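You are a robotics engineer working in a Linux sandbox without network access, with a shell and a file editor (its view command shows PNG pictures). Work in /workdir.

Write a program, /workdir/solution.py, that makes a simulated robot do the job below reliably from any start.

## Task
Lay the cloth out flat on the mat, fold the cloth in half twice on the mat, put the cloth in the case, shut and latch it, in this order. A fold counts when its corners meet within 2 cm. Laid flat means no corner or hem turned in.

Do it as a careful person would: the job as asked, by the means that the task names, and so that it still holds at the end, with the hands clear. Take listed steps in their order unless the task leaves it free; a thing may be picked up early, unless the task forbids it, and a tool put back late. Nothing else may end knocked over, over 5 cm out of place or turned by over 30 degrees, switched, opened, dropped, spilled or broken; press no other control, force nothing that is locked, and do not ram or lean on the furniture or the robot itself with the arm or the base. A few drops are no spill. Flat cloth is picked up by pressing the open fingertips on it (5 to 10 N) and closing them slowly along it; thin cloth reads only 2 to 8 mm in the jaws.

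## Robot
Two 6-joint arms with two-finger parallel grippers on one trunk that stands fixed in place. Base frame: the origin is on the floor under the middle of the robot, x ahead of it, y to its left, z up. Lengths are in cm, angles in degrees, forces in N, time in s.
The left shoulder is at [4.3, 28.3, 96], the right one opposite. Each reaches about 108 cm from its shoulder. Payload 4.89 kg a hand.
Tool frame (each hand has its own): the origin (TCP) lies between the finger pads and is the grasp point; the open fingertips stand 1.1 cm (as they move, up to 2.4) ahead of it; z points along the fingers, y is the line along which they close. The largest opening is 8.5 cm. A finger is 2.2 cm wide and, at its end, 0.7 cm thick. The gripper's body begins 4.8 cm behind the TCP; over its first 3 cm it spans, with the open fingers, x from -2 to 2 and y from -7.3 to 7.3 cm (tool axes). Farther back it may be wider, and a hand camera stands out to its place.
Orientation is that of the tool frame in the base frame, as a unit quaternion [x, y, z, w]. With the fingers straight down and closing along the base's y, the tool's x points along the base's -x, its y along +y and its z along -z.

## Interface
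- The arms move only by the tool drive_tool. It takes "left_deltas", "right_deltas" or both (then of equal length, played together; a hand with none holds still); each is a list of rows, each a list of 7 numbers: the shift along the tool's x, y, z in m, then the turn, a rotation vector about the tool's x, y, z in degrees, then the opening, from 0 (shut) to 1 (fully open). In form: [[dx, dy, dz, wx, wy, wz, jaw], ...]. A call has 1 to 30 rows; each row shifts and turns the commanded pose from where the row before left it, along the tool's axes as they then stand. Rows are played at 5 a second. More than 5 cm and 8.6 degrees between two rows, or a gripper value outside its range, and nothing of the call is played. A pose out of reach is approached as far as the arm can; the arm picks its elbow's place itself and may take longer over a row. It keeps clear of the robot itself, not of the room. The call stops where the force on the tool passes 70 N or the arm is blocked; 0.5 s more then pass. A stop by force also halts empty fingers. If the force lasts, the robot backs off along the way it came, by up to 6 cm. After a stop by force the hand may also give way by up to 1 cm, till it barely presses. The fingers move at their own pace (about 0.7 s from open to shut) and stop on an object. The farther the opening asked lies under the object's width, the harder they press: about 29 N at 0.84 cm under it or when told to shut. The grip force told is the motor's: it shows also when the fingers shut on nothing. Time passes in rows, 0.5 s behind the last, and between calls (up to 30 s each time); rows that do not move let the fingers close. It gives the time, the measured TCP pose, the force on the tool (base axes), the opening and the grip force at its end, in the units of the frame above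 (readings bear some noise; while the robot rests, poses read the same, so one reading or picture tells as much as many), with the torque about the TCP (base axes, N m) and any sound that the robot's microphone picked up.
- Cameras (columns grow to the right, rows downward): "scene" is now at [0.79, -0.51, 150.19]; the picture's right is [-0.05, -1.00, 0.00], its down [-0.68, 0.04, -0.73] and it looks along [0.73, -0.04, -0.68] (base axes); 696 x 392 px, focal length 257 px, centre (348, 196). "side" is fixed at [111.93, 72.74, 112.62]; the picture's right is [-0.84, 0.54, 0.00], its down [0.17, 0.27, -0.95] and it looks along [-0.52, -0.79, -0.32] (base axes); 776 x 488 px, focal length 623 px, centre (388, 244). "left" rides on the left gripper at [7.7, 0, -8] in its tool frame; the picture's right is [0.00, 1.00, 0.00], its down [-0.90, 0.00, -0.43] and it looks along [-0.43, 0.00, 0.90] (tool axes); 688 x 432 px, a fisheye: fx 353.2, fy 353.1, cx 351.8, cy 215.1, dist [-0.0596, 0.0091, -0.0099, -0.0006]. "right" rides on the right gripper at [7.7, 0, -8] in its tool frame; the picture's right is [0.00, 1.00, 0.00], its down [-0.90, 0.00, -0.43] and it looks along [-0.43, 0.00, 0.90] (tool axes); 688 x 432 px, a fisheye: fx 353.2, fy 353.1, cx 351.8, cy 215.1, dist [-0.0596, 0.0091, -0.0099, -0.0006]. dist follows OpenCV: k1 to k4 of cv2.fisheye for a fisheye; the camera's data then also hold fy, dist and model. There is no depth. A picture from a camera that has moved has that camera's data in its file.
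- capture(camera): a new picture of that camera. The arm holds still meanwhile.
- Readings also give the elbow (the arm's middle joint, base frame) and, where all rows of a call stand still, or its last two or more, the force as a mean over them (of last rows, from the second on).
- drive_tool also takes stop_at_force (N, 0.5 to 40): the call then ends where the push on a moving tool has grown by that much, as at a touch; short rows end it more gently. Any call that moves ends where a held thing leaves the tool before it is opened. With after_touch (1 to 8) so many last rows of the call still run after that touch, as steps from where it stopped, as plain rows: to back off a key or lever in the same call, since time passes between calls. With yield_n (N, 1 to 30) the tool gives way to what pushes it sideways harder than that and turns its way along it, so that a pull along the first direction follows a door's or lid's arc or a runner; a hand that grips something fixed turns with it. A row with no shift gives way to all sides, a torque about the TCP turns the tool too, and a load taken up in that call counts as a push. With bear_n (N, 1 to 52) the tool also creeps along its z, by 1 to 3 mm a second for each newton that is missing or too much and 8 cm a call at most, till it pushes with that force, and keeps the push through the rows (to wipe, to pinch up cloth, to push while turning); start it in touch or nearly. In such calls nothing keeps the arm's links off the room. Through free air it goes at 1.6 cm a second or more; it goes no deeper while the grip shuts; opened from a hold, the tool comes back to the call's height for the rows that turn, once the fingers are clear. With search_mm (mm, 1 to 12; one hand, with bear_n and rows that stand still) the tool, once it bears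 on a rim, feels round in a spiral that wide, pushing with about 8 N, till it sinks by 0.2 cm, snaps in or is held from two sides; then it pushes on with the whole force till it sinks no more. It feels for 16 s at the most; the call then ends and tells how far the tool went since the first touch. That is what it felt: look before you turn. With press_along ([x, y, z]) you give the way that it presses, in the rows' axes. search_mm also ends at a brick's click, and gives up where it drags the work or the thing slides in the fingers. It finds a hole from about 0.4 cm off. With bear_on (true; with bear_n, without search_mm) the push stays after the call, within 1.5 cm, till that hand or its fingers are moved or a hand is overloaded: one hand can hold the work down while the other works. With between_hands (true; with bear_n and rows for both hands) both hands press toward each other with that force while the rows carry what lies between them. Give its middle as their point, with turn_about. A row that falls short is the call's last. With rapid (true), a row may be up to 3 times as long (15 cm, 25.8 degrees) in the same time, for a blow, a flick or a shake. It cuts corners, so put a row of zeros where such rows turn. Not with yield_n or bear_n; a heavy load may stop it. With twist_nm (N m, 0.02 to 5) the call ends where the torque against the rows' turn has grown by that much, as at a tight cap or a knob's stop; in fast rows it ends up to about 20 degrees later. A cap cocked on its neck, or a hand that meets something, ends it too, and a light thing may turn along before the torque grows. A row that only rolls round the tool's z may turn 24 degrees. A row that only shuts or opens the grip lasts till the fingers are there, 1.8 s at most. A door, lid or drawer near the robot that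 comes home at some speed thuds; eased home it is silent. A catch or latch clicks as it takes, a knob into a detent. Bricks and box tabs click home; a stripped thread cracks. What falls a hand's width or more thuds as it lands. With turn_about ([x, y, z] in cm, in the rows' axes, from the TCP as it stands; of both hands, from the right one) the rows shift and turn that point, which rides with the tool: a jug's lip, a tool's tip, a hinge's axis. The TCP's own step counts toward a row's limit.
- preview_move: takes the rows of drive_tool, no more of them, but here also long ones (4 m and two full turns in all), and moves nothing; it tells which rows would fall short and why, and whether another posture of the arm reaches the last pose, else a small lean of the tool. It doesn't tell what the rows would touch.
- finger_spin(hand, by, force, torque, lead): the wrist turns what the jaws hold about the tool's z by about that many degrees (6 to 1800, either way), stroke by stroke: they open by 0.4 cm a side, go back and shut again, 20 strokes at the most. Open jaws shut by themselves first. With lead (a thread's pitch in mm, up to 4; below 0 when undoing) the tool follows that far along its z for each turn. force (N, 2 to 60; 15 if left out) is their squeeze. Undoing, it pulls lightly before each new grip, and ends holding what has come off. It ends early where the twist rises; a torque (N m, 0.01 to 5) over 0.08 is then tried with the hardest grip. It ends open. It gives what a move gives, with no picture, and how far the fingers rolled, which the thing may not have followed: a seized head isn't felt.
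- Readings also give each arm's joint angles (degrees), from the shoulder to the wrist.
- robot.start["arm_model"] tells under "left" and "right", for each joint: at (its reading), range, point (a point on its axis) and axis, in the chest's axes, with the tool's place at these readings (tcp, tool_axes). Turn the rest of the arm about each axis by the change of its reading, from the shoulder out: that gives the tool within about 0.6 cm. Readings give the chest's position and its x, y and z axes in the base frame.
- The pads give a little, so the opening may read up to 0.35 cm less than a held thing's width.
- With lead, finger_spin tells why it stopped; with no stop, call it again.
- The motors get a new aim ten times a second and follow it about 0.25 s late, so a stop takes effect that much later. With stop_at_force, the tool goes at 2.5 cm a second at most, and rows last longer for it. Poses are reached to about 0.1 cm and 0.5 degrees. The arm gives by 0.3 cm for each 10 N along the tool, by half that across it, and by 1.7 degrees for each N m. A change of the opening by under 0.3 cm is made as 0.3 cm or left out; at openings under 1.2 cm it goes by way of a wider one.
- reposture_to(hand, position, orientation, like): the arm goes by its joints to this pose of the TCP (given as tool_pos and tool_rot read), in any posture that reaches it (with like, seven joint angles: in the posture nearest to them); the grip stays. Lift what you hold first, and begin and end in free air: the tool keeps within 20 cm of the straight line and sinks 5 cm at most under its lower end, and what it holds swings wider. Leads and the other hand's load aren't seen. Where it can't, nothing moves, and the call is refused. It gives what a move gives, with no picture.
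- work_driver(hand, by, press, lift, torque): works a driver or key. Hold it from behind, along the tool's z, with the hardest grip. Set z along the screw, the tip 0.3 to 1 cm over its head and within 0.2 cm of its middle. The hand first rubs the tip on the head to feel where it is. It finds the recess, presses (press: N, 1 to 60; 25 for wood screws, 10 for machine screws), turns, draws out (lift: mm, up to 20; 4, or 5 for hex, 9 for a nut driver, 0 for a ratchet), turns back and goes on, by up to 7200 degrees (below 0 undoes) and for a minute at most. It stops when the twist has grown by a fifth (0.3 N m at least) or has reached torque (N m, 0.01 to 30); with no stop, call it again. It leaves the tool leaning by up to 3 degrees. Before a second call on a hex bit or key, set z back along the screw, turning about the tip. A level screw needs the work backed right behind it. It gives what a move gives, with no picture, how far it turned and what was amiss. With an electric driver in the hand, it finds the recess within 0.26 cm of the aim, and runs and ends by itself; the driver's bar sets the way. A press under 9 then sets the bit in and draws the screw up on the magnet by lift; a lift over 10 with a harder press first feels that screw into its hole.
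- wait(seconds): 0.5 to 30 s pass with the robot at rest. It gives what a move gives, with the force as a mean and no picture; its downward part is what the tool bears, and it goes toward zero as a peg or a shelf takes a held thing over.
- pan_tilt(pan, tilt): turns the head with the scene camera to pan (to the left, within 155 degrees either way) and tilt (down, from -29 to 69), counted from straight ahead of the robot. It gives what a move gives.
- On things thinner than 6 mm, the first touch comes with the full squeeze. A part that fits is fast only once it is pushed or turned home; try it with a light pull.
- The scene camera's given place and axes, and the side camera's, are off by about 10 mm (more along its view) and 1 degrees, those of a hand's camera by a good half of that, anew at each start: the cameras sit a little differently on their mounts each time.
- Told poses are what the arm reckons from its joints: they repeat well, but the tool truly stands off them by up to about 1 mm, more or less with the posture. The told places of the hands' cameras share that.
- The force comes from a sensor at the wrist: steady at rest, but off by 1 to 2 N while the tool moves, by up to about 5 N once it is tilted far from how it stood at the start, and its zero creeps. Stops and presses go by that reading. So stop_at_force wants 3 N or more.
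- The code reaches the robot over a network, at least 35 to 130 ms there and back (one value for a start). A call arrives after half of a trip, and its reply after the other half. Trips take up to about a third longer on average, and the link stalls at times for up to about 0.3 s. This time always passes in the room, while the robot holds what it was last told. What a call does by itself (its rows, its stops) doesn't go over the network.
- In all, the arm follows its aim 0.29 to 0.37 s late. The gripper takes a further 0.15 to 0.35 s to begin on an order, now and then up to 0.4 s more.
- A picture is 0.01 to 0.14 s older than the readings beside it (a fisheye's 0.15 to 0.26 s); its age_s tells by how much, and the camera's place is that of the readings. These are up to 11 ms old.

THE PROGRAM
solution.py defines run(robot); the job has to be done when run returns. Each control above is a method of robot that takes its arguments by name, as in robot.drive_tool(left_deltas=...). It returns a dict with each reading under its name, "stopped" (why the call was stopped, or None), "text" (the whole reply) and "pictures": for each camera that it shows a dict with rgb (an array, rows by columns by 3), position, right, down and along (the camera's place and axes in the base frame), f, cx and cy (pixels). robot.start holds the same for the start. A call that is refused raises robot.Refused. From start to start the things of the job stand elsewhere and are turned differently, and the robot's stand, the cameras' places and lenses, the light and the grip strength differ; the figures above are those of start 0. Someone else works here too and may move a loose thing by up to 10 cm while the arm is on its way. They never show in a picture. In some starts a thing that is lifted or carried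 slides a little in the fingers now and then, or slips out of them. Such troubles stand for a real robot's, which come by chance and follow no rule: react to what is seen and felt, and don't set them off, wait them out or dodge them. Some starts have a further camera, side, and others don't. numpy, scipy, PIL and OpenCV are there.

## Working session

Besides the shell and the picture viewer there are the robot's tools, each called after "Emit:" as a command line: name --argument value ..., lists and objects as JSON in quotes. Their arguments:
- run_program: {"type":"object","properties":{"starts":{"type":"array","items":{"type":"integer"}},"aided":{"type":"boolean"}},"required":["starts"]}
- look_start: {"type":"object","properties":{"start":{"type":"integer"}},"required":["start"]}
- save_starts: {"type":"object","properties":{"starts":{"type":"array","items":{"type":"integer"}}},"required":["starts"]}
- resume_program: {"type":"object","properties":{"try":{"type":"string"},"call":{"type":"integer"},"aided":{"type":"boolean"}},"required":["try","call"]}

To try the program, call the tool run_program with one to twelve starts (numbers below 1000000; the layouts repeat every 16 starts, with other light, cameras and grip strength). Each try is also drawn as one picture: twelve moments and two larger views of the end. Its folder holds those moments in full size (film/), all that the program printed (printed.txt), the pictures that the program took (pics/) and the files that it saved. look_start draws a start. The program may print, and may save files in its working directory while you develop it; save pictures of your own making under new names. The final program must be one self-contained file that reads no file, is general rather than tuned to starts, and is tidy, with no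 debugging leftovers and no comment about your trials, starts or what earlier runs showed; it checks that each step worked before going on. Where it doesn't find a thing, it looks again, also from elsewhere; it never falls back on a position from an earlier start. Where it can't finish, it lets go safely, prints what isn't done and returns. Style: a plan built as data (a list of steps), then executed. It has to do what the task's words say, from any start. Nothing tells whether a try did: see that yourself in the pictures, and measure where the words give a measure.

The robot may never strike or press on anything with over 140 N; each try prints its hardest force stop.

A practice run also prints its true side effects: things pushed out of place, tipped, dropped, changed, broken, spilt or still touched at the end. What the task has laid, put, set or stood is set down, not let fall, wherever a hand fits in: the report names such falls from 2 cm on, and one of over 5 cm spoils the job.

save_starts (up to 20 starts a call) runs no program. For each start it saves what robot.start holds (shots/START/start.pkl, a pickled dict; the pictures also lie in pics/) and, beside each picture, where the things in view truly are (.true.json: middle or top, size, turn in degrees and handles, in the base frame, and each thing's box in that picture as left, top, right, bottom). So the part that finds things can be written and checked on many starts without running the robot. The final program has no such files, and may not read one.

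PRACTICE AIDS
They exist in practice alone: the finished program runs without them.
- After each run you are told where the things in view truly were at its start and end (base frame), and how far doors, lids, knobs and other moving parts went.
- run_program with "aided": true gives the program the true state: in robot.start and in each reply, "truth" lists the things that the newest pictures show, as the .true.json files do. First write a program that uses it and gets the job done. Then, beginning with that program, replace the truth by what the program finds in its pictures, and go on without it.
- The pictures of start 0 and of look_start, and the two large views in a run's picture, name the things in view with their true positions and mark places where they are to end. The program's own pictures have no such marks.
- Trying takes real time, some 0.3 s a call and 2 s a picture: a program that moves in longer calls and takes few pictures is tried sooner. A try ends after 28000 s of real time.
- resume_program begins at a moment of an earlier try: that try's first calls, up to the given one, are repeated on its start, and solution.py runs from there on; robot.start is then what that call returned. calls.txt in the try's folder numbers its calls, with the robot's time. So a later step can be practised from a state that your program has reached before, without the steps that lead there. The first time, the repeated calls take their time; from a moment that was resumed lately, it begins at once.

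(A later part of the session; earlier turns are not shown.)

```bash
cd /workdir/dev; cat p3_vision.py p4_survey.py
```

```text
# ---------------------------------------------------------------- pictures

UNSEEN, OTHER_THING, TABLE, MAT, YELLOW, TEAL = range(6)


def chroma(rgb):
    """Red and blue against green as log ratios, and the brightness."""
    light = cv2.GaussianBlur(np.asarray(rgb, np.float32), (0, 0), 0.8) + 6
    ratios = np.log(light[..., ::2] / light[..., 1:2])
    return ratios, light.max(axis=2)


def colour_cast(view):
    """How a camera tints the brown table top."""
    ratios, brightness = chroma(view.picture["rgb"])
    top = Grid((92, 0), (56, 100), 1.0)
    samples = view.from_above(top, TABLE_GUESS, ratios)[view.from_above(top, TABLE_GUESS, brightness) > 35]
    samples = samples[(samples[:, 1] > -0.6) & (samples[:, 0] - samples[:, 1] > 0.1) & (samples[:, 0] > -0.1)]
    if len(samples) < 300:
        return None
    centre = np.median(samples, axis=0)
    for _ in range(3):
        gaps = np.linalg.norm(samples - centre, axis=1)
        centre = np.median(samples[gaps <= np.median(gaps)], axis=0)
    return centre - (0.19, -0.23)


def classify(rgb, cast):
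    ratios, brightness = chroma(rgb)
    red, blue = np.moveaxis(ratios - cast, 2, 0)
    kinds = np.full(red.shape, OTHER_THING, np.uint8)
    lit = brightness > 28
    kinds[lit & (red - blue > 0.25) & (red > 0.08)] = TABLE
    kinds[lit & (blue - red > 0.12) & (blue > 0.06)] = MAT
    kinds[lit & (red < -0.42) & (blue < 0.14)] = TEAL
    kinds[lit & (blue < -0.45) & (red > -0.15) & (red < 0.1 - 0.45 * blue)] = YELLOW
    return kinds


def grown(mask, cells):
    disc = cv2.getStructuringElement(cv2.MORPH_ELLIPSE, (2 * cells + 1,) * 2)
    return cv2.dilate(mask.astype(np.uint8), disc) > 0


def largest_patch(mask):
    count, labels, stats, _ = cv2.connectedComponentsWithStats(mask.astype(np.uint8))
    if count < 2:
        return np.zeros(mask.shape, bool)
    return labels == 1 + np.argmax(stats[1:, cv2.CC_STAT_AREA])


def outline(mask):
    """The outer boundary of the largest patch, as (row, column) pairs."""
    contours, _ = cv2.findContours(mask.astype(np.uint8), cv2.RETR_EXTERNAL, cv2.CHAIN_APPROX_NONE)
    if not contours:
        return np.zeros((0, 2), int)
    return max(contours, key=cv2.contourArea)[:, 0, ::-1]


class Grid:
    """A window of square cells on the table; rows run along x and columns along y."""

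    def __init__(self, centre, size, cell):
        self.cell = cell
        self.origin = np.asarray(centre[:2]) - np.asarray(size) / 2
        shape = np.round(np.broadcast_to(size, 2) / cell).astype(int)
        self.points = self.place(np.moveaxis(np.indices(shape), 0, 2))

    def place(self, cells):
        return self.origin + np.asarray(cells) * self.cell


class View:
    """A picture, with the kind of thing in each pixel and the camera's corrected place."""

    def __init__(self, camera, picture, tool_axes=None):
        self.camera, self.picture, self.tool_axes = camera, picture, tool_axes
        self.kinds = None
        self.focal = np.array([picture["f"], picture.get("fy", picture["f"])])
        self.middle = np.array([picture["cx"], picture["cy"]])
        self.fisheye = np.array(picture["dist"]) if picture.get("model") == "fisheye" else None
        self.mount(np.zeros(6))

    def mount(self, error):
        """Correct for a hand camera's shift and turn on its mount."""
        self.position = np.array(self.picture["position"], float)
        self.axes = np.column_stack([self.picture[name] for name in ("right", "down", "along")])
        if self.tool_axes is not None:
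            self.position += self.tool_axes @ error[:3]
            self.axes = self.axes @ Rotation.from_rotvec(error[3:], degrees=True).as_matrix()

    def pixels(self, points):
        local = (points - self.position) @ self.axes
        radius = np.maximum(np.linalg.norm(local[..., :2], axis=-1), 1e-9)
        angle = np.minimum(np.arctan2(radius, local[..., 2]), 1.25)
        if self.fisheye is None:
            reach = np.tan(angle)
        else:
            reach = angle * np.polyval([*self.fisheye[::-1], 1], angle ** 2)
        return self.middle + self.focal * local[..., :2] * (reach / radius)[..., None]

    def rays(self, pixels):
        flat = (np.asarray(pixels, float) - self.middle) / self.focal
        if self.fisheye is not None:
            flat = cv2.fisheye.undistortPoints(flat[None], np.eye(3), self.fisheye)[0]
        return np.column_stack([flat, np.ones(len(flat))]) @ self.axes.T

    def shadow(self, rays, z):
        """Where rays from the camera meet the level z."""
        return self.position[:2] + rays[:, :2] * ((z - self.position[2]) / rays[:, 2])[:, None]

    def from_above(self, grid, z, layer=None):
        """What the camera sees in each cell of a grid at level z."""
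        points = np.dstack([grid.points, np.full(grid.points.shape[:2], z)])
        where = self.pixels(points).astype(np.float32)
        return cv2.remap(self.kinds if layer is None else layer, where, None, cv2.INTER_NEAREST)


class Eyes:
    """The cameras, with what has been learnt of their tint and their mounts."""

    def __init__(self, robot, hands):
        self.robot, self.hands = robot, hands
        self.cast = {}
        self.error = {camera: np.zeros(6) for camera in (*HANDS, "scene")}

    def look(self, *cameras):
        self.hands.wait()
        views = []
        for camera in cameras:
            picture = self.robot.capture(camera=camera)["pictures"][camera]
            view = View(camera, picture, self.hands.frame(camera)[1] if camera in HANDS else None)
            view.mount(self.error[camera])
            if self.cast.get(camera) is None:
                self.cast[camera] = colour_cast(view)
            view.kinds = classify(picture["rgb"], 0 if self.cast[camera] is None else self.cast[camera])
            DBG.view(view)  #DBG
            views.append(view)
        return views


# ---------------------------------------------------------------- the mat

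@dataclass
class Mat:
    centre: np.ndarray
    yaw: float
    size: np.ndarray
    z: float

    def local(self, points):
        ahead = heading(self.yaw)
        return (points - self.centre) @ np.column_stack([ahead, across(ahead)])

    def place(self, x, y):
        ahead = heading(self.yaw)
        return self.centre + x * ahead + y * across(ahead)

    def overhang(self, points):
        return (np.abs(self.local(points)) - self.size / 2).max(axis=-1)


def spot_mat(view):
    """The mat's rough place in the head camera's picture, or None."""
    grid = Grid((88, 0), (70, 160), 0.5)
    blue = view.from_above(grid, TABLE_GUESS) == MAT
    blue = largest_patch(cv2.morphologyEx(blue.astype(np.uint8), cv2.MORPH_OPEN, np.ones((5, 5))))
    if blue.sum() * grid.cell ** 2 < 350:
        return None
    centre, size, yaw = cv2.minAreaRect(grid.points[blue].astype(np.float32))
    return Mat(np.array(centre), wrap(yaw, 90), np.full(2, max(size)), TABLE_GUESS)


def mat_edge_pixels(view, mat):
    """Pixels on the boundary between the mat and the bare table."""
    ratios, _ = chroma(view.picture["rgb"])
    blueness = ratios[..., 1] - ratios[..., 0]
    is_mat, is_table = view.kinds == MAT, view.kinds == TABLE
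    if not is_mat.any() or not is_table.any():
        return np.zeros((0, 2))
    level = (np.median(blueness[is_mat]) + np.median(blueness[is_table])) / 2
    bluer = blueness > level
    solid = [~grown(~mask, 2) for mask in (is_mat, is_table, view.kinds == OTHER_THING)]
    edge = bluer & grown(~bluer, 1) & grown(solid[0], 5) & grown(solid[1], 6)
    edge &= ~grown(solid[2] | (view.kinds >= YELLOW), 6)
    pixels = np.argwhere(edge)[::3, ::-1].astype(float)
    if len(pixels):
        pixels = pixels[np.abs(mat.overhang(view.shadow(view.rays(pixels), mat.z))) < 6]
    return pixels


def calibrate(views, mat):
    """Fit the mat and both hand cameras' mount errors to the mat's edges in many views."""
    edges = [(view, mat_edge_pixels(view, mat)) for view in views]
    edges = [(view, pixels) for view, pixels in edges if len(pixels) > 30]
    if any(sum(view.camera == hand for view, _ in edges) < 3 for hand in HANDS):
        raise Trouble("the mat's edges do not show in enough pictures")

    def unpack(values):
        return Mat(values[:2], values[2], values[3:5], mat.z), dict(zip(HANDS, values[5:].reshape(2, 6)))

    def misfit(values):
        fitted, errors = unpack(values)
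        gaps = [0.3 * values[5:]]
        for view, pixels in edges:
            view.mount(errors[view.camera])
            gaps.append(fitted.overhang(view.shadow(view.rays(pixels), mat.z)))
        return np.concatenate(gaps)

    values = np.concatenate([mat.centre, [mat.yaw], mat.size, np.zeros(12)])
    for scale in (1.0, 0.15):
        fit = least_squares(misfit, values, loss="cauchy", f_scale=scale, max_nfev=25)
        values = fit.x
    DBG.log("calib", np.round(values, 2), "med", np.round(np.median(np.abs(fit.fun)), 3), [len(p) for _, p in edges])  #DBG
    if np.median(np.abs(fit.fun)) > 0.2:
        raise Trouble("the pictures of the mat do not agree")
    return unpack(values)


# ---------------------------------------------------------------- the case

CASE_HALF = 9.3                # half the outer width of the square box
CASE_HEIGHT = 5.8
HINGE_BACK = 9.5               # hinge axis behind the box's middle
LID_LENGTH = 18.9
LID_OPEN = 112.0
LATCH_FRONT = 9.9              # latch pivot ahead of the box's middle
LATCH_HEIGHT = 3.8
LATCH_LENGTH = 2.5
LATCH_OPEN = 75.0


@dataclass
class Case:
    centre: np.ndarray
    yaw: float                 # the way that its latch faces
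    z: float
    lid: float = LID_OPEN

    def place(self, front, left=0.0, up=0.0):
        ahead = heading(self.yaw)
        return np.append(self.centre + front * ahead + left * across(ahead), self.z + up)

    def on_lid(self, out, left=0.0, above=0.0, angle=None):
        """A point so far out from the hinge and so far off the lid's outer face."""
        c, s = heading(self.lid if angle is None else angle)
        return self.place(out * c - above * s - HINGE_BACK, left, CASE_HEIGHT + out * s + above * c)

    def box_corners(self):
        return np.array([self.place(a * CASE_HALF, b * CASE_HALF, up)
                         for a in (-1, 1) for b in (-1, 1) for up in (0, CASE_HEIGHT)])

    def lid_corners(self):
        return np.array([self.on_lid(out, side * CASE_HALF, above)
                         for out in (0, LID_LENGTH) for side in (-1, 1) for above in (0, 0.25)])

    def surface(self):
        """Points all over the lid and the rim, to keep the arms clear of."""
        steps = np.linspace(-CASE_HALF, CASE_HALF, 9)
        lid = [self.on_lid(out, left) for out in np.linspace(0, LID_LENGTH + 1, 9) for left in steps]
        rim = [self.place(*pair, CASE_HEIGHT) for step in steps for end in (-CASE_HALF, CASE_HALF)
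               for pair in ((step, end), (end, step))]
        return np.array(lid + rim)


def case_outline(view):
    """Rays to the case's outline, but for the stretches where something hides it."""
    teal = largest_patch(cv2.morphologyEx((view.kinds == TEAL).astype(np.uint8), cv2.MORPH_CLOSE, np.ones((7, 7))))
    cells = outline(teal)[::3]
    dark = np.asarray(view.picture["rgb"]).max(axis=2) < 62
    hidden = (view.kinds == YELLOW) | ~grown(~(dark & (view.kinds == OTHER_THING)), 2)
    hidden[[0, -1]] = hidden[:, [0, -1]] = True
    cells = cells[~grown(hidden, 7)[tuple(cells.T)]]
    rays = view.rays(cells[:, ::-1]) if len(cells) > 20 else np.zeros((0, 3))
    return rays[rays[:, 2] < -0.3 * np.linalg.norm(rays, axis=1)]


def fit_case(views, guesses, free_lid=False):
    """The case whose outline suits the views best, and the share of outline that it explains."""
    outlines = [(view, case_outline(view)) for view in views]
    outlines = [(view, rays) for view, rays in outlines if len(rays) > 20]
    if not outlines:
        return guesses[0], 0.0

    def unpack(values, guess):
        return replace(guess, centre=values[:2], yaw=values[2], lid=values[3] if free_lid else guess.lid)

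    def misfit(values, guess):
        case = unpack(values, guess)
        parts = case.box_corners(), case.lid_corners()
        gaps = []
        for view, rays in outlines:
            points = view.shadow(rays, case.z)
            gap = np.min([outside_hull(points, view.shadow(part - view.position, case.z)) for part in parts], axis=0)
            gaps.append(gap * rays[:, 2] / np.linalg.norm(rays, axis=1))
        return np.concatenate(gaps)

    def refine(guess, scale):
        values = [*guess.centre, guess.yaw] + [guess.lid] * free_lid
        fit = least_squares(misfit, values, args=(guess,), loss="cauchy", f_scale=scale, max_nfev=15,
                            x_scale=[1, 1, 4, 4][:len(values)])
        return unpack(fit.x, guess), float(np.mean(np.abs(fit.fun) < 0.5))

    return max((refine(refine(guess, 2.0)[0], 0.3) for guess in guesses), key=lambda result: result[1])


def spot_case(view, z):
    """The rough middle of the case in the head camera's picture, or None."""
    grid = Grid((88, 0), (70, 180), 0.5)
    teal = largest_patch(view.from_above(grid, z + CASE_HEIGHT / 2) == TEAL)
    if teal.sum() * grid.cell ** 2 < 80:
        return None
    points = grid.points[teal]
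    span = np.linalg.norm(points - view.position[:2], axis=1)
    return points[span < span.min() + 22].mean(axis=0)


# ---------------------------------------------------------------- the job

class Job:
    """The robot and what it knows of the table."""

    def __init__(self, robot):
        self.robot = robot
        self.hands = Hands(robot)
        self.eyes = Eyes(robot, self.hands)
        self.mat = None
        self.case = None
        self.home = None       # where the case belongs
        self.side = 25.0       # the cloth's side, measured once it lies flat

    @property
    def safe_z(self):
        """A height at which the fingertips pass over the open lid."""
        return (self.mat.z if self.mat else TABLE_GUESS) + 29

    def rise(self, *hands, z=None):
        z = z or self.safe_z
        low = {hand: at_height(self.hands.pose(hand), z) for hand in hands if self.hands.pose(hand)[2] < z - 0.5}
        if low:
            self.hands.go(low)

    def travel(self, goals, openings=None):
        """Bring hands to their goals by way of the safe height."""
        routes = {hand: [at_height(step, max(step[2], self.safe_z)) for step in (self.hands.pose(hand), goal)] + [goal]
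                  for hand, goal in goals.items()}
        self.hands.go(routes, openings=openings)

    def rest_pose(self, hand):
        return pose((52, 36 * SIDE[hand]), self.safe_z + 6)

    def rest(self, *hands):
        self.travel({hand: self.rest_pose(hand) for hand in hands})

    def view_pose(self, point, height, yaw=0.0, lean=0.0):
        """A pose from which a point on the table shows in the part of the picture free of fingers."""
        back = (height + 10) * np.tan(np.radians(13 + lean)) - 7.7
        return pose(point - back * heading(yaw), self.mat.z + height, yaw, lean * heading(yaw))


def head_views(job):
    """Pictures of the head camera, each in another direction."""
    for pan, tilt in ((0, 42), (-20, 45), (20, 45), (0, 55)):
        job.robot.pan_tilt(pan=pan, tilt=tilt)
        yield job.eyes.look("scene")[0]


def survey_mat(job):
    """Find the mat, feel its height and calibrate the hand cameras on it."""
    hands = job.hands
    job.rest(*HANDS)
    hands.set_opening(dict.fromkeys(HANDS, 0))
    hands.wait(1)
    hands.empty = {hand: hands.width(hand) for hand in HANDS}
    hands.set_opening(dict.fromkeys(HANDS, FULL_OPENING))
    job.mat = next(filter(None, map(spot_mat, head_views(job))), None)
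    if job.mat is None:
        raise Trouble("the mat is nowhere to be seen")
    views = []
    for hand in HANDS:
        for height, yaw, lean in ((40, 0, 0), (33, -75, 12), (30, 45, -5), (29, -25, 25)):
            job.travel({hand: job.view_pose(job.mat.centre, height, yaw * SIDE[hand], lean)})
            views += job.eyes.look(hand)
        job.rest(hand)

    grid = Grid(job.mat.centre, 24, 0.5)
    bare = views[0].from_above(grid, job.mat.z) == MAT
    room = np.minimum(cv2.distanceTransform(bare.astype(np.uint8), cv2.DIST_L2, 3) * grid.cell, 6)
    room -= 0.1 * np.linalg.norm(grid.points - job.mat.place(-10, 8), axis=2)
    spot = grid.place(np.unravel_index(np.argmax(room), room.shape))
    job.travel({"left": pose(spot, job.mat.z + 3)}, {"left": 1.5})
    if not hands.touch("left", shifted(hands.pose("left"), z=-7)):
        raise Trouble("the mat was not felt")
    job.mat.z = hands.pose("left")[2]
    job.travel({"left": job.rest_pose("left")}, {"left": FULL_OPENING})
    job.mat, errors = calibrate(views, job.mat)
    job.eyes.error.update(errors)


def find_case(job, free_lid=False):
    """Look at the case from two sides with the right hand's camera; search anew if it has gone."""
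    def look_near(point):
        views = []
        for sideways, yaw in ((9, -25), (-7, 20)):
            job.travel({"right": job.view_pose(point + (0, sideways), 44, yaw, 4)}, {"right": FULL_OPENING})
            views += job.eyes.look("right")
        return views

    def places():
        if job.case:
            yield job.case.centre
        job.rest(*HANDS)
        for view in head_views(job):
            yield spot_case(view, job.mat.z)

    for point in places():
        if point is None:
            continue
        views = look_near(point)
        case, share = fit_case(views, [job.case], free_lid) if job.case else (None, 0)
        if share < 0.7:
            lids = (LID_OPEN, 50, 0) if free_lid else (LID_OPEN,)
            guesses = [Case(point, yaw, job.mat.z - 0.1, lid) for yaw in range(0, 360, 45) for lid in lids]
            case, share = fit_case(views, guesses, free_lid)
        DBG.log("case", case, round(share, 2), "TRUE", DBG.truth.get("case"), DBG.truth.get("case lid", {}).get("now"))  #DBG
        if share > 0.6:
            job.case = case
            return views
    raise Trouble("the case is nowhere to be seen")
```

```bash
cd /workdir/dev; cat p5_cloth.py dbg.py e7.py build.py rows.py mont.py; nproc; free -g
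```

```text
# ---------------------------------------------------------------- the cloth as it is seen

class Shape:
    """The cloth's silhouette on the table, as all given views agree on it."""

    def __init__(self, job, views, grid):
        self.grid, self.views = grid, views
        kinds = np.array([view.from_above(grid, job.mat.z + 0.1) for view in views])
        for view, layer in zip(views, kinds):
            if job.case:
                latch = view.shadow(job.case.place(LATCH_FRONT + 1, 0, LATCH_HEIGHT + 0.6)[None] - view.position, job.mat.z)
                near = np.linalg.norm(grid.points - latch, axis=2) < 4.5
                layer[near & (layer == YELLOW)] = UNSEEN
        self.bare = ((kinds == TABLE) | (kinds == MAT)).any(axis=0)
        yellow = (kinds == YELLOW).any(axis=0) & ~self.bare
        self.mask = largest_patch(~grown(~grown(yellow, 1), 1))
        self.contour = grid.place(outline(self.mask))
        self.points = grid.points[self.mask]
        self.area = len(self.points) * grid.cell ** 2

    def inward(self, point, radius=4.0):
        """From a point of the outline into the cloth."""
        return unit(self.points[np.linalg.norm(self.points - point, axis=1) < radius].mean(axis=0) - point)

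    def angles(self, radius):
        """The angle that the cloth fills round each point of the outline."""
        cells = int(round(radius / self.grid.cell))
        disc = cv2.getStructuringElement(cv2.MORPH_ELLIPSE, (2 * cells + 1,) * 2).astype(np.float32)
        filled = cv2.filter2D((~self.bare | self.mask).astype(np.float32), -1, disc / disc.sum())
        return 360 * filled[tuple(outline(self.mask).T)]

    def tips(self):
        """The outline's jutting points, the best first."""
        score = self.angles(1.5) + self.angles(4.5)
        tips = []
        for index in np.argsort(score):
            if score[index] < 290 and all(distance(self.contour[index], tip) > 4 for tip in tips):
                tips.append(self.contour[index])
        return tips

    def corner_near(self, point, within):
        """The jutting point that is nearest to a given one, or None."""
        tips = [tip for tip in self.tips() if distance(tip, point) < within]
        return min(tips, key=lambda tip: distance(tip, point), default=None)

    def box(self):
        """The corners of the smallest rectangle round the cloth."""
        return cv2.boxPoints(cv2.minAreaRect(self.contour.astype(np.float32))).astype(float)

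    def quad(self):
        """The four points of the outline that reach farthest into the corners of its box."""
        middle = self.box().mean(axis=0)
        return np.array([self.contour[np.argmax(self.contour @ (corner - middle))] for corner in self.box()])

    def squareness(self, corner):
        """How many degrees the outline round a corner is off a right angle."""
        index = np.argmin(np.linalg.norm(self.contour - corner, axis=1))
        return max(abs(self.angles(radius)[index] - 97) for radius in (2.0, 4.5))


def look_at_cloth(job, point, hands=HANDS):
    """The cloth's shape, seen from two sides by the hands that are free."""
    views = []
    spots = {hand: [point + (-2, 13 * SIDE[hand])] for hand in hands}
    if len(hands) == 1:
        spots[hands[0]].insert(0, point + (2, -2 * SIDE[hands[0]]))
    for turn in range(3 - len(hands)):
        job.travel({hand: job.view_pose(spots[hand][turn], 38) for hand in hands}, dict.fromkeys(hands, FULL_OPENING))
        views += job.eyes.look(*hands)
    shape = Shape(job, views, Grid(job.mat.place(4, 10), (60, 104), 0.2))
    if shape.area < 50:
        raise Trouble("the cloth is not where it was")
    DBG.cloth("look"); DBG.log("area", round(shape.area))  #DBG
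    DBG.top("look", Grid(shape.points.mean(axis=0), 40, 0.12), job.mat.z, views, shape.tips(), [])  #DBG
    return shape


def spot_cloth(job):
    """Find the cloth with the head camera, then look at it closely."""
    job.rest(*HANDS)
    for view in head_views(job):
        rough = Shape(job, [view], Grid(job.mat.place(8, 0), (76, 130), 0.5))
        if rough.area > 50:
            return look_at_cloth(job, rough.points.mean(axis=0))
    raise Trouble("the cloth is nowhere to be seen")


def flatness_faults(shape):
    """What keeps the silhouette from being a whole, flat square."""
    quad = shape.quad()
    sides = np.linalg.norm(quad - np.roll(quad, 1, axis=0), axis=1)
    diagonals = np.linalg.norm(quad[:2] - quad[2:], axis=1)
    checks = {
        "small": shape.area > 450,
        "uneven": np.ptp([*sides, *(diagonals / 2 ** 0.5)]) < 0.9,
        "hem": np.abs(outside_hull(shape.contour, quad)).max() < 0.75,
        "corner": max(shape.squareness(corner) for corner in quad) < 20,
    }
    DBG.log("flat?", sides, diagonals / 2 ** .5, np.abs(outside_hull(shape.contour, quad)).max().round(2), [round(shape.squareness(c)) for c in quad], [k for k, v in checks.items() if not v])  #DBG
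    return [name for name, passed in checks.items() if not passed]


# ---------------------------------------------------------------- handling the cloth

PINCH_WIDTH = 3.2
HEM_INSET = 2.0                # a pinch's middle from the hem that is lifted
END_INSET = 1.9                # and from that hem's end


def grip_pose(job, hand, point, yaw):
    """The pose for a pinch: the fingers close across the yaw and stand level on the table."""
    arm = job.hands.arm[hand]
    options = []
    for turn in (0, 10, -10, 20, -20, 35, -35, 50, -50):
        for half in (0, 180, -180):
            option = arm.within_reach(pose(point, job.mat.z, wrap(yaw) + turn + half), heading(yaw + turn))
            if arm.slack(option) > 1.5 and arm.can_roll(option):
                options.append((abs(turn) + np.linalg.norm(option[4:]) + abs(half) / 9, tuple(option)))
    if not options:
        raise Trouble(f"the cloth is out of the {hand} hand's reach")
    return np.array(min(options)[1])


def pinch(job, hand, target, width=PINCH_WIDTH):
    """Press the open fingertips on the cloth and close them along it; tell whether they hold it."""
    hands = job.hands
    hands.go({hand: [shifted(target, z=5), shifted(target, z=1.3)]}, openings={hand: width})
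    if not hands.touch(hand, shifted(target, z=-1.0), 3.5):
        raise Trouble("nothing was felt under the fingers")
    down = hands.pose(hand)
    hands.play({hand: [down] * 3}, {hand: [width / 2, 0, 0]}, bear_n=7)
    hands.trace({hand: [shifted(down, z=1.5)]}, 6)
    DBG.log("pinch", hand, np.round(target, 1), hands.width(hand), hands.holds(hand))  #DBG
    return hands.holds(hand)


def pinch_corner(job, hand, corner, plan_grip):
    """Look closely at a corner and pinch it where plan_grip says; after a miss, farther in."""
    for deeper in (0, 0.5, 1.0):
        point, yaw = plan_grip(corner, None, deeper)
        above = shifted(grip_pose(job, hand, point, yaw), z=11)
        if deeper:
            job.hands.go({hand: above}, openings={hand: 6})
        else:
            job.travel({hand: above}, {hand: 6})
        close = Shape(job, job.eyes.look(hand), Grid(corner, 20, 0.1))
        corner = close.corner_near(corner, 3.0) if close.area > 10 else None
        if corner is None:
            DBG.top("lost", close.grid, job.mat.z, close.views, [], [])  #DBG
            raise Trouble("the cloth's corner is no longer there")
        point, yaw = plan_grip(corner, close, deeper)
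        DBG.top("close", close.grid, job.mat.z, close.views, [corner, point], [])  #DBG
        if pinch(job, hand, grip_pose(job, hand, point, yaw)):
            return
        job.hands.set_opening({hand: PINCH_WIDTH})
    raise Trouble("the fingers did not get hold of the cloth")


def pinch_tip(job, hand, shape, tip):
    """Pinch a jutting tip, the fingers closing across it; give the way from it into the cloth."""
    inward = shape.inward(tip)
    pinch_corner(job, hand, tip, lambda corner, close, deeper: (
        corner + (2.5 + deeper) * (close.inward(corner) if close else inward), bearing(inward)))
    return inward


def pinch_hem_end(job, hand, shape, corner, far_end):
    """Pinch the hem from corner to far_end at its corner, the fingers closing across the hem."""
    along = unit(far_end - corner)
    inward = across(along) * np.sign(across(along) @ shape.inward(corner))
    pinch_corner(job, hand, corner, lambda seen, close, deeper: (
        seen + (END_INSET + deeper) * along + (HEM_INSET + deeper) * inward, bearing(along)))


def carry(job, routes, speed=15.0):
    """Move the cloth, and make sure that it is still held."""
    job.hands.go(routes, speed)
    if not all(map(job.hands.holds, routes)):
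        raise Trouble("the cloth slipped out of the fingers")


def let_go(job, *hands):
    job.hands.set_opening(dict.fromkeys(hands, PINCH_WIDTH))
    job.hands.go({hand: shifted(job.hands.pose(hand), z=8) for hand in hands}, 10)


def undo_pinch(job, hand):
    """Open the fingers while they press on the table, which draws the pinched ridge flat."""
    hands = job.hands
    hands.touch(hand, at_height(hands.pose(hand), job.mat.z - 1), 3.0)
    down = hands.pose(hand)
    hands.play({hand: [down] * 2}, {hand: [PINCH_WIDTH / 2, PINCH_WIDTH + 0.3]}, bear_n=4)
    hands.go({hand: shifted(down, z=6)}, 10)


def trail_out(job, yaw):
    """Hang the cloth from the left hand and trail it over the table, toward the left."""
    hands, mat = job.hands, job.mat
    start, end = mat.place(-6, -10), mat.place(-6, 33)
    carry(job, {"left": [at_height(hands.pose("left"), mat.z + 30), pose(start, mat.z + 37, yaw)]}, 18)
    hands.wait(1)
    carry(job, {"left": [pose(start + (0, 4), mat.z + 32, yaw), pose(end - (0, 8), mat.z + 4, yaw),
                         pose(end, mat.z + 1.5, yaw)]}, 12)


def lay_down(job, end_x, end_y):
    """Lift the cloth by both hands and trail it onto the table, the hands coming toward the robot."""
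    hands, mat = job.hands, job.mat
    now = {hand: hands.pose(hand) for hand in HANDS}
    line = (now["left"] - now["right"])[:2]
    middle, span = (now["left"] + now["right"])[:2] / 2, min(np.linalg.norm(line), 30)
    swing = wrap(mat.yaw + 90 - bearing(line))
    yaws = {hand: now[hand][3] + swing for hand in HANDS}
    yaws = {hand: np.copysign(90, wrap(yaw)) for hand, yaw in yaws.items()}

    def both(centre, height, share=1.0):
        half = heading(bearing(line) + share * swing) * span / 2
        return {hand: pose(centre + SIDE[hand] * half, mat.z + height, now[hand][3] + share * (yaws[hand] - now[hand][3]))
                for hand in HANDS}

    def follow(steps, speed):
        carry(job, {hand: [step[hand] for step in steps] for hand in HANDS}, speed)

    start = mat.place(end_x + job.side + 4, end_y)
    follow([both(middle + share * (start - middle), job.side + 3, share) for share in np.linspace(0, 1, 6)], 15)
    hands.wait(1)
    DBG.cloth("hang")  #DBG
    follow([both(mat.place(end_x + ahead, end_y), height) for ahead, height in
            ((job.side + 1, job.side - 3), (7, 4), (0, 1.2))], 10)


def open_up(job, shape):
    """From a heap to a hold on two neighbouring corners.

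    Trailed by one corner, the cloth lies as a kite.  Stretched between that corner and the
    kite's shoulder and trailed again, it shows a neighbour of the held corner as its far tip.
    """
    hands, mat = job.hands, job.mat
    tip = shape.tips()[0]
    for _ in range(5):
        inward = pinch_tip(job, "left", shape, tip)
        trail_out(job, -90 if heading(hands.pose("left")[3]) @ inward > 0 else 90)
        held = hands.pose("left")[:2]
        shape = look_at_cloth(job, held - (0, 22), ["right"])
        reach = np.linalg.norm(shape.contour - held, axis=1)
        tip = shape.contour[np.argmax(reach)]
        DBG.log("LENGTH", reach.max())  #DBG
        if reach.max() > 1.06 * job.side:
            break
        let_go(job, "left")
        job.rest("right")
    else:
        raise Trouble("no corner of the cloth came free")

    axis = across(unit(tip - held))
    shoulders = [other for other in shape.tips() if distance(other, held) > 0.72 * job.side]
    shoulder = max(shoulders, key=lambda other: abs((other - held) @ axis), default=tip)
    pinch_hem_end(job, "right", shape, shoulder, held)
    lay_down(job, -18, 8)
    let_go(job, "right")
    held = hands.pose("left")[:2]
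    shape = look_at_cloth(job, held + (10, -13), ["right"])
    if shape.area > 0.78 * job.side ** 2:
        undo_pinch(job, "left")
        return
    corners = [other for other in shape.tips() if abs(distance(other, held) - job.side + 2) < 4]
    if not corners:
        raise Trouble("no second corner of the cloth came free")
    pinch_hem_end(job, "right", shape, max(corners, key=lambda other: other[0]), held)
    lay_on_mat(job)


def lay_on_mat(job):
    lay_down(job, -job.mat.size[0] / 2 + 1.5 + HEM_INSET, 0)
    for hand in HANDS:
        undo_pinch(job, hand)


def soundest_hem(job, shape):
    """The left and right ends of the hem that is straightest and has the cleanest corners."""
    quad = shape.quad()
    options = []
    for ends in zip(quad, np.roll(quad, 1, axis=0)):
        left, right = sorted(ends, key=lambda end: -end[1])
        fault = max(map(shape.squareness, ends)) + 6 * abs(distance(left, right) - job.side)
        fault += 30 * abs(unit(left - right)[0])
        options.append((fault, tuple(left), tuple(right)))
    DBG.log("hems", [round(o[0]) for o in options])  #DBG
    fault, left, right = min(options)
    return (np.array(left), np.array(right)) if fault < 60 else None


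def pinch_hem(job, shape, left, right):
    pinch_hem_end(job, "left", shape, left, right)
    pinch_hem_end(job, "right", shape, right, left)


def release_safely(job):
    """Lower whatever cloth is still held, let go and bring the hands clear."""
    hands = job.hands
    held = [hand for hand in HANDS if hands.holds(hand)]
    if held:
        hands.trace({hand: [at_height(hands.pose(hand), job.mat.z + 3)] for hand in held}, 10)
    hands.set_opening({hand: max(hands.opening[hand], PINCH_WIDTH) for hand in HANDS})
    job.rise(*HANDS)


def spread_cloth(job):
    """Lay the cloth out flat on the mat."""
    point = None
    for _ in range(10):
        try:
            shape = spot_cloth(job) if point is None else look_at_cloth(job, point)
            if not flatness_faults(shape) and job.mat.overhang(shape.contour).max() < 0:
                job.side = float(np.sqrt(shape.area))
                return shape
            hem = soundest_hem(job, shape) if shape.area > 0.7 * job.side ** 2 else None
            if hem:
                pinch_hem(job, shape, *hem)
                lay_on_mat(job)
            else:
                job.rest("right")
                open_up(job, shape)
            point = job.mat.place(-4, 0)
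        except Trouble as trouble:
            print(f"Spreading: {trouble}; starting afresh.")
            DBG.log("TROUBLE", trouble)  #DBG
            release_safely(job)
            point = None
    raise Trouble("the cloth would not lie flat")


import os, pickle, time
np.set_printoptions(precision=2, suppress=True, linewidth=200)
class _Debug:
    def __init__(s): s.f=None; s.n=0; s.views=[]; s.t=0; s.truth={}; s.t0=time.time(); s.calls=0
    def log(s,*a):
        if s.f is None: s.f=open('log.txt','w')
        print('[%d %.0fs]'%(s.calls,s.t),*a,file=s.f,flush=True)
    def drive(s,h,opt):
        r=h.reading; s.t=r['time_s']
        extra=[l for l in r['text'].split('\n') if any(w in l for w in ('sound','heard','click','thud','short'))]
        s.log('  drive',opt or '',' | '.join('%s %s w%.2f F%s'%(k[0],np.round(h.pose(k),1),h.width(k),np.round(h.force(k),1)) for k in HANDS),(r['stopped'] or '')[:90],extra or '')
    def view(s,v):
        s.log('  view',v.camera,len(s.views)); s.views.append(v)
        if len(s.views)>12: s.views[-13]=None
        pickle.dump((v.camera,v.picture,v.tool_axes,v.position,v.axes,dict(s.truth)),open('view%03d.pkl'%(len(s.views)-1),'wb')) if s.keep else None
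    keep=False
    def wrap(s,robot):
        class W:
            def __getattr__(w,k):
                a=getattr(robot,k)
                if k in('start','Refused'): return a
                def f(**kw):
                    r=a(**kw); s.calls+=1
                    for t in r.get('truth') or []: s.truth.setdefault(t['name'],{}).update(t)
                    return r
                return f
        for t in robot.start.get('truth') or []: s.truth.setdefault(t['name'],{}).update(t)
        return W()
    def cloth(s,tag=''):
        t=s.truth.get('cloth')
        if t: s.log('TRUE cloth',tag,t['own_corners'],'top',t['top_z'],s.gaps())
    def gaps(s):
        t=s.truth.get('cloth')
        if not t: return ''
        K=np.array(t['own_corners']); return 'd01,12,23,30,02,13=%s open %.2f'%(np.round([distance(K[a],K[b]) for a,b in((0,1),(1,2),(2,3),(3,0),(0,2),(1,3))],1),t['lies_open'])
    def save(s,name,img):
        s.n+=1; cv2.imwrite('d%03d_%s.jpg'%(s.n,name),img); s.log('  saved d%03d_%s'%(s.n,name))
    def top(s,name,grid,z,views,marks=(),lines=()):
        ims=[]
        for v in views:
            im=v.from_above(grid,z,np.ascontiguousarray(v.picture['rgb'][:,:,::-1]))
            px=lambda p:tuple(int(round(x)) for x in ((np.asarray(p[:2])-grid.origin)/grid.cell)[::-1])
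            for l in lines: cv2.polylines(im,[np.array([px(p) for p in l])],True,(255,255,255),1)
            t=s.truth.get('cloth')
            if t:
                for p in t['own_corners']: cv2.circle(im,px(p),4,(0,255,0),1)
            for p in marks: cv2.drawMarker(im,px(p),(0,0,255),cv2.MARKER_CROSS,9,1)
            ims.append(im[::-1,::-1])
        s.save(name,np.hstack(ims))
    def state(s,job,name):
        d={k:v for k,v in job.__dict__.items() if k not in('robot','hands','eyes')}
        for k in('mat','case','home'):
            if d.get(k) is not None: d[k]=dict(d[k].__dict__)
        pickle.dump(dict(d=d,cast=job.eyes.cast,error=job.eyes.error,model=job.robot.start['arm_model'],opening=job.hands.opening,empty=job.hands.empty,calls=s.calls),open('state_%s.pkl'%name,'wb')); s.log('STATE',name)
    def load(s,robot,path):
        st=pickle.load(open(path,'rb')); robot.start['arm_model']=st['model']; s.calls=st['calls']
        if 'left_tool_pos' not in robot.start: robot.start.update(robot.wait(seconds=.5))
        job=Job(robot); job.__dict__.update(st['d'])
        for k,c in(('mat',Mat),('case',Case),('home',Case)):
            if st['d'].get(k) is not None: setattr(job,k,c(**st['d'][k]))
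        job.eyes.cast,job.eyes.error=st['cast'],st['error']; job.hands.opening=st['opening']; job.hands.empty=st['empty']
        return job
DBG=_Debug()


def run(robot):
    robot=DBG.wrap(robot); DBG.keep=True
    job=Job(robot); survey_mat(job); find_case(job); DBG.state(job,'survey')
    shape=spread_cloth(job); DBG.state(job,'flat'); print('flat',DBG.calls,DBG.gaps())
import sys,glob,os
os.chdir('/workdir/dev')
final=sys.argv[1]=='final'
parts=sorted(glob.glob('p[0-9]_*.py'))
src=[open(p).read() for p in parts]
if final:
    out=''.join(l for l in ''.join(src).splitlines(True) if '#DBG' not in l).rstrip()+'\n'
    assert 'DBG' not in out
else:
    out=src[0]+open('dbg.py').read()+''.join(src[1:])+'\n'+(open(sys.argv[1]).read() if sys.argv[1]!='lib' else '')
compile(out,'s','exec')
open('/workdir/dev/lib.py' if sys.argv[1]=='lib' else '/workdir/solution.py','w').write(out)
import sys,cv2,glob,numpy as np
# rows.py height pattern dirs... : one row (wrapped) per run of its debug pictures
H=int(sys.argv[1]);pat=sys.argv[2];rows=[];W=1900
for d in sys.argv[3:]:
    row=[]
    for f in sorted(glob.glob(d+'/d[0-9]*_'+pat+'.jpg')):
        im=cv2.imread(f)
        if im.shape[1]>1.7*im.shape[0] and 'both' not in f: im=im[:,:im.shape[1]//2]
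        im=cv2.resize(im,(int(im.shape[1]*H/im.shape[0]),H),interpolation=cv2.INTER_AREA)
        cv2.putText(im,d.split('start')[-1]+':'+f.split('/')[-1][1:-4],(2,12),0,.42,(255,255,0),1)
        if sum(i.shape[1] for i in row)+im.shape[1]>W: rows.append(row);row=[]
        row.append(im)
    if row: rows.append(row)
rows=[np.hstack(r) for r in rows];W=max(r.shape[1] for r in rows)
cv2.imwrite('/tmp/m.png',np.vstack([np.pad(r,((0,2),(0,W-r.shape[1]),(0,0))) for r in rows]))
import sys,cv2,numpy as np,glob,os
# usage: mont.py cols width files...
cols=int(sys.argv[1]);W=int(sys.argv[2]);fs=sys.argv[3:]
ims=[]
for f in fs:
    im=cv2.imread(f);H=int(W*432/688);s=min(W/im.shape[1],H/im.shape[0]);im=cv2.resize(im,None,fx=s,fy=s,interpolation=cv2.INTER_AREA if s<1 else cv2.INTER_CUBIC)
    c=np.zeros((H,W,3),np.uint8);c[:im.shape[0],:im.shape[1]]=im[:H,:W]
    p=f.split('/');cv2.putText(c,(p[-3][:14]+' ' if len(p)>2 else '')+p[-1][:-4],(3,13),0,.45,(0,0,255),1);ims.append(c)
while len(ims)%cols: ims.append(ims[0]*0)
cv2.imwrite('/tmp/m.png',np.vstack([np.hstack(ims[i:i+cols]) for i in range(0,len(ims),cols)]))
2
               total        used        free      shared  buff/cache   available
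Mem:               3           0           3           0           0           3
Swap:              0           0           0
```

```bash
cd /workdir; ls runs; cat start0/pics/000_scene.true.json 2>/dev/null | head -c 2500; ls shots/0 shots/0/pics; cat shots/0/pics/*scene.true.json | head -c 2500
```

```text
002_start0
003_start0
003_start1
003_start9
005_start11
005_start2
005_start5
005_start7
006_start0
006_start14
006_start6
006_start9
007_start9
008_start9
009_start9
010_start0
010_start14
010_start25
010_start3
010_start6
010_start9
shots/0:
pics
start.pkl

shots/0/pics:
000_left.json
000_left.png
000_left.true.json
000_right.json
000_right.png
000_right.true.json
000_scene.json
000_scene.png
000_scene.true.json
000_side.json
000_side.png
000_side.true.json
{"time_s": 0.0, "things": [{"name": "cloth", "centre": [77.1, 34.0, 75.6], "corners": [[73.2, 43.3, 74.1], [67.6, 35.0, 74.1], [72.6, 26.4, 74.1], [87.3, 34.7, 74.1]], "top_z": 80.4, "own_corners": [[87.3, 34.7, 74.1], [80.0, 28.3, 74.1], [67.6, 35.0, 74.1], [73.2, 43.3, 74.1]], "lies_open": 0.3, "box": [236, 187, 277, 221]}, {"name": "mat", "top": [81.0, 0.0, 74.2], "size": [35.0, 35.0], "yaw": -90.0}, {"name": "case", "top": [83.3, -41.7, 74.4], "size": [18.0, 18.0], "yaw": 172.0}, {"name": "case latch", "centre": [84.8, -30.5, 78.4], "handles": [[84.9, -29.6, 78.7]], "moves": "turns", "axis": [-0.99, 0.13, 0.0], "pivot": [84.6, -31.9, 77.8], "now": 75.0, "shut_open": [0.0, 75.0]}]}
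```

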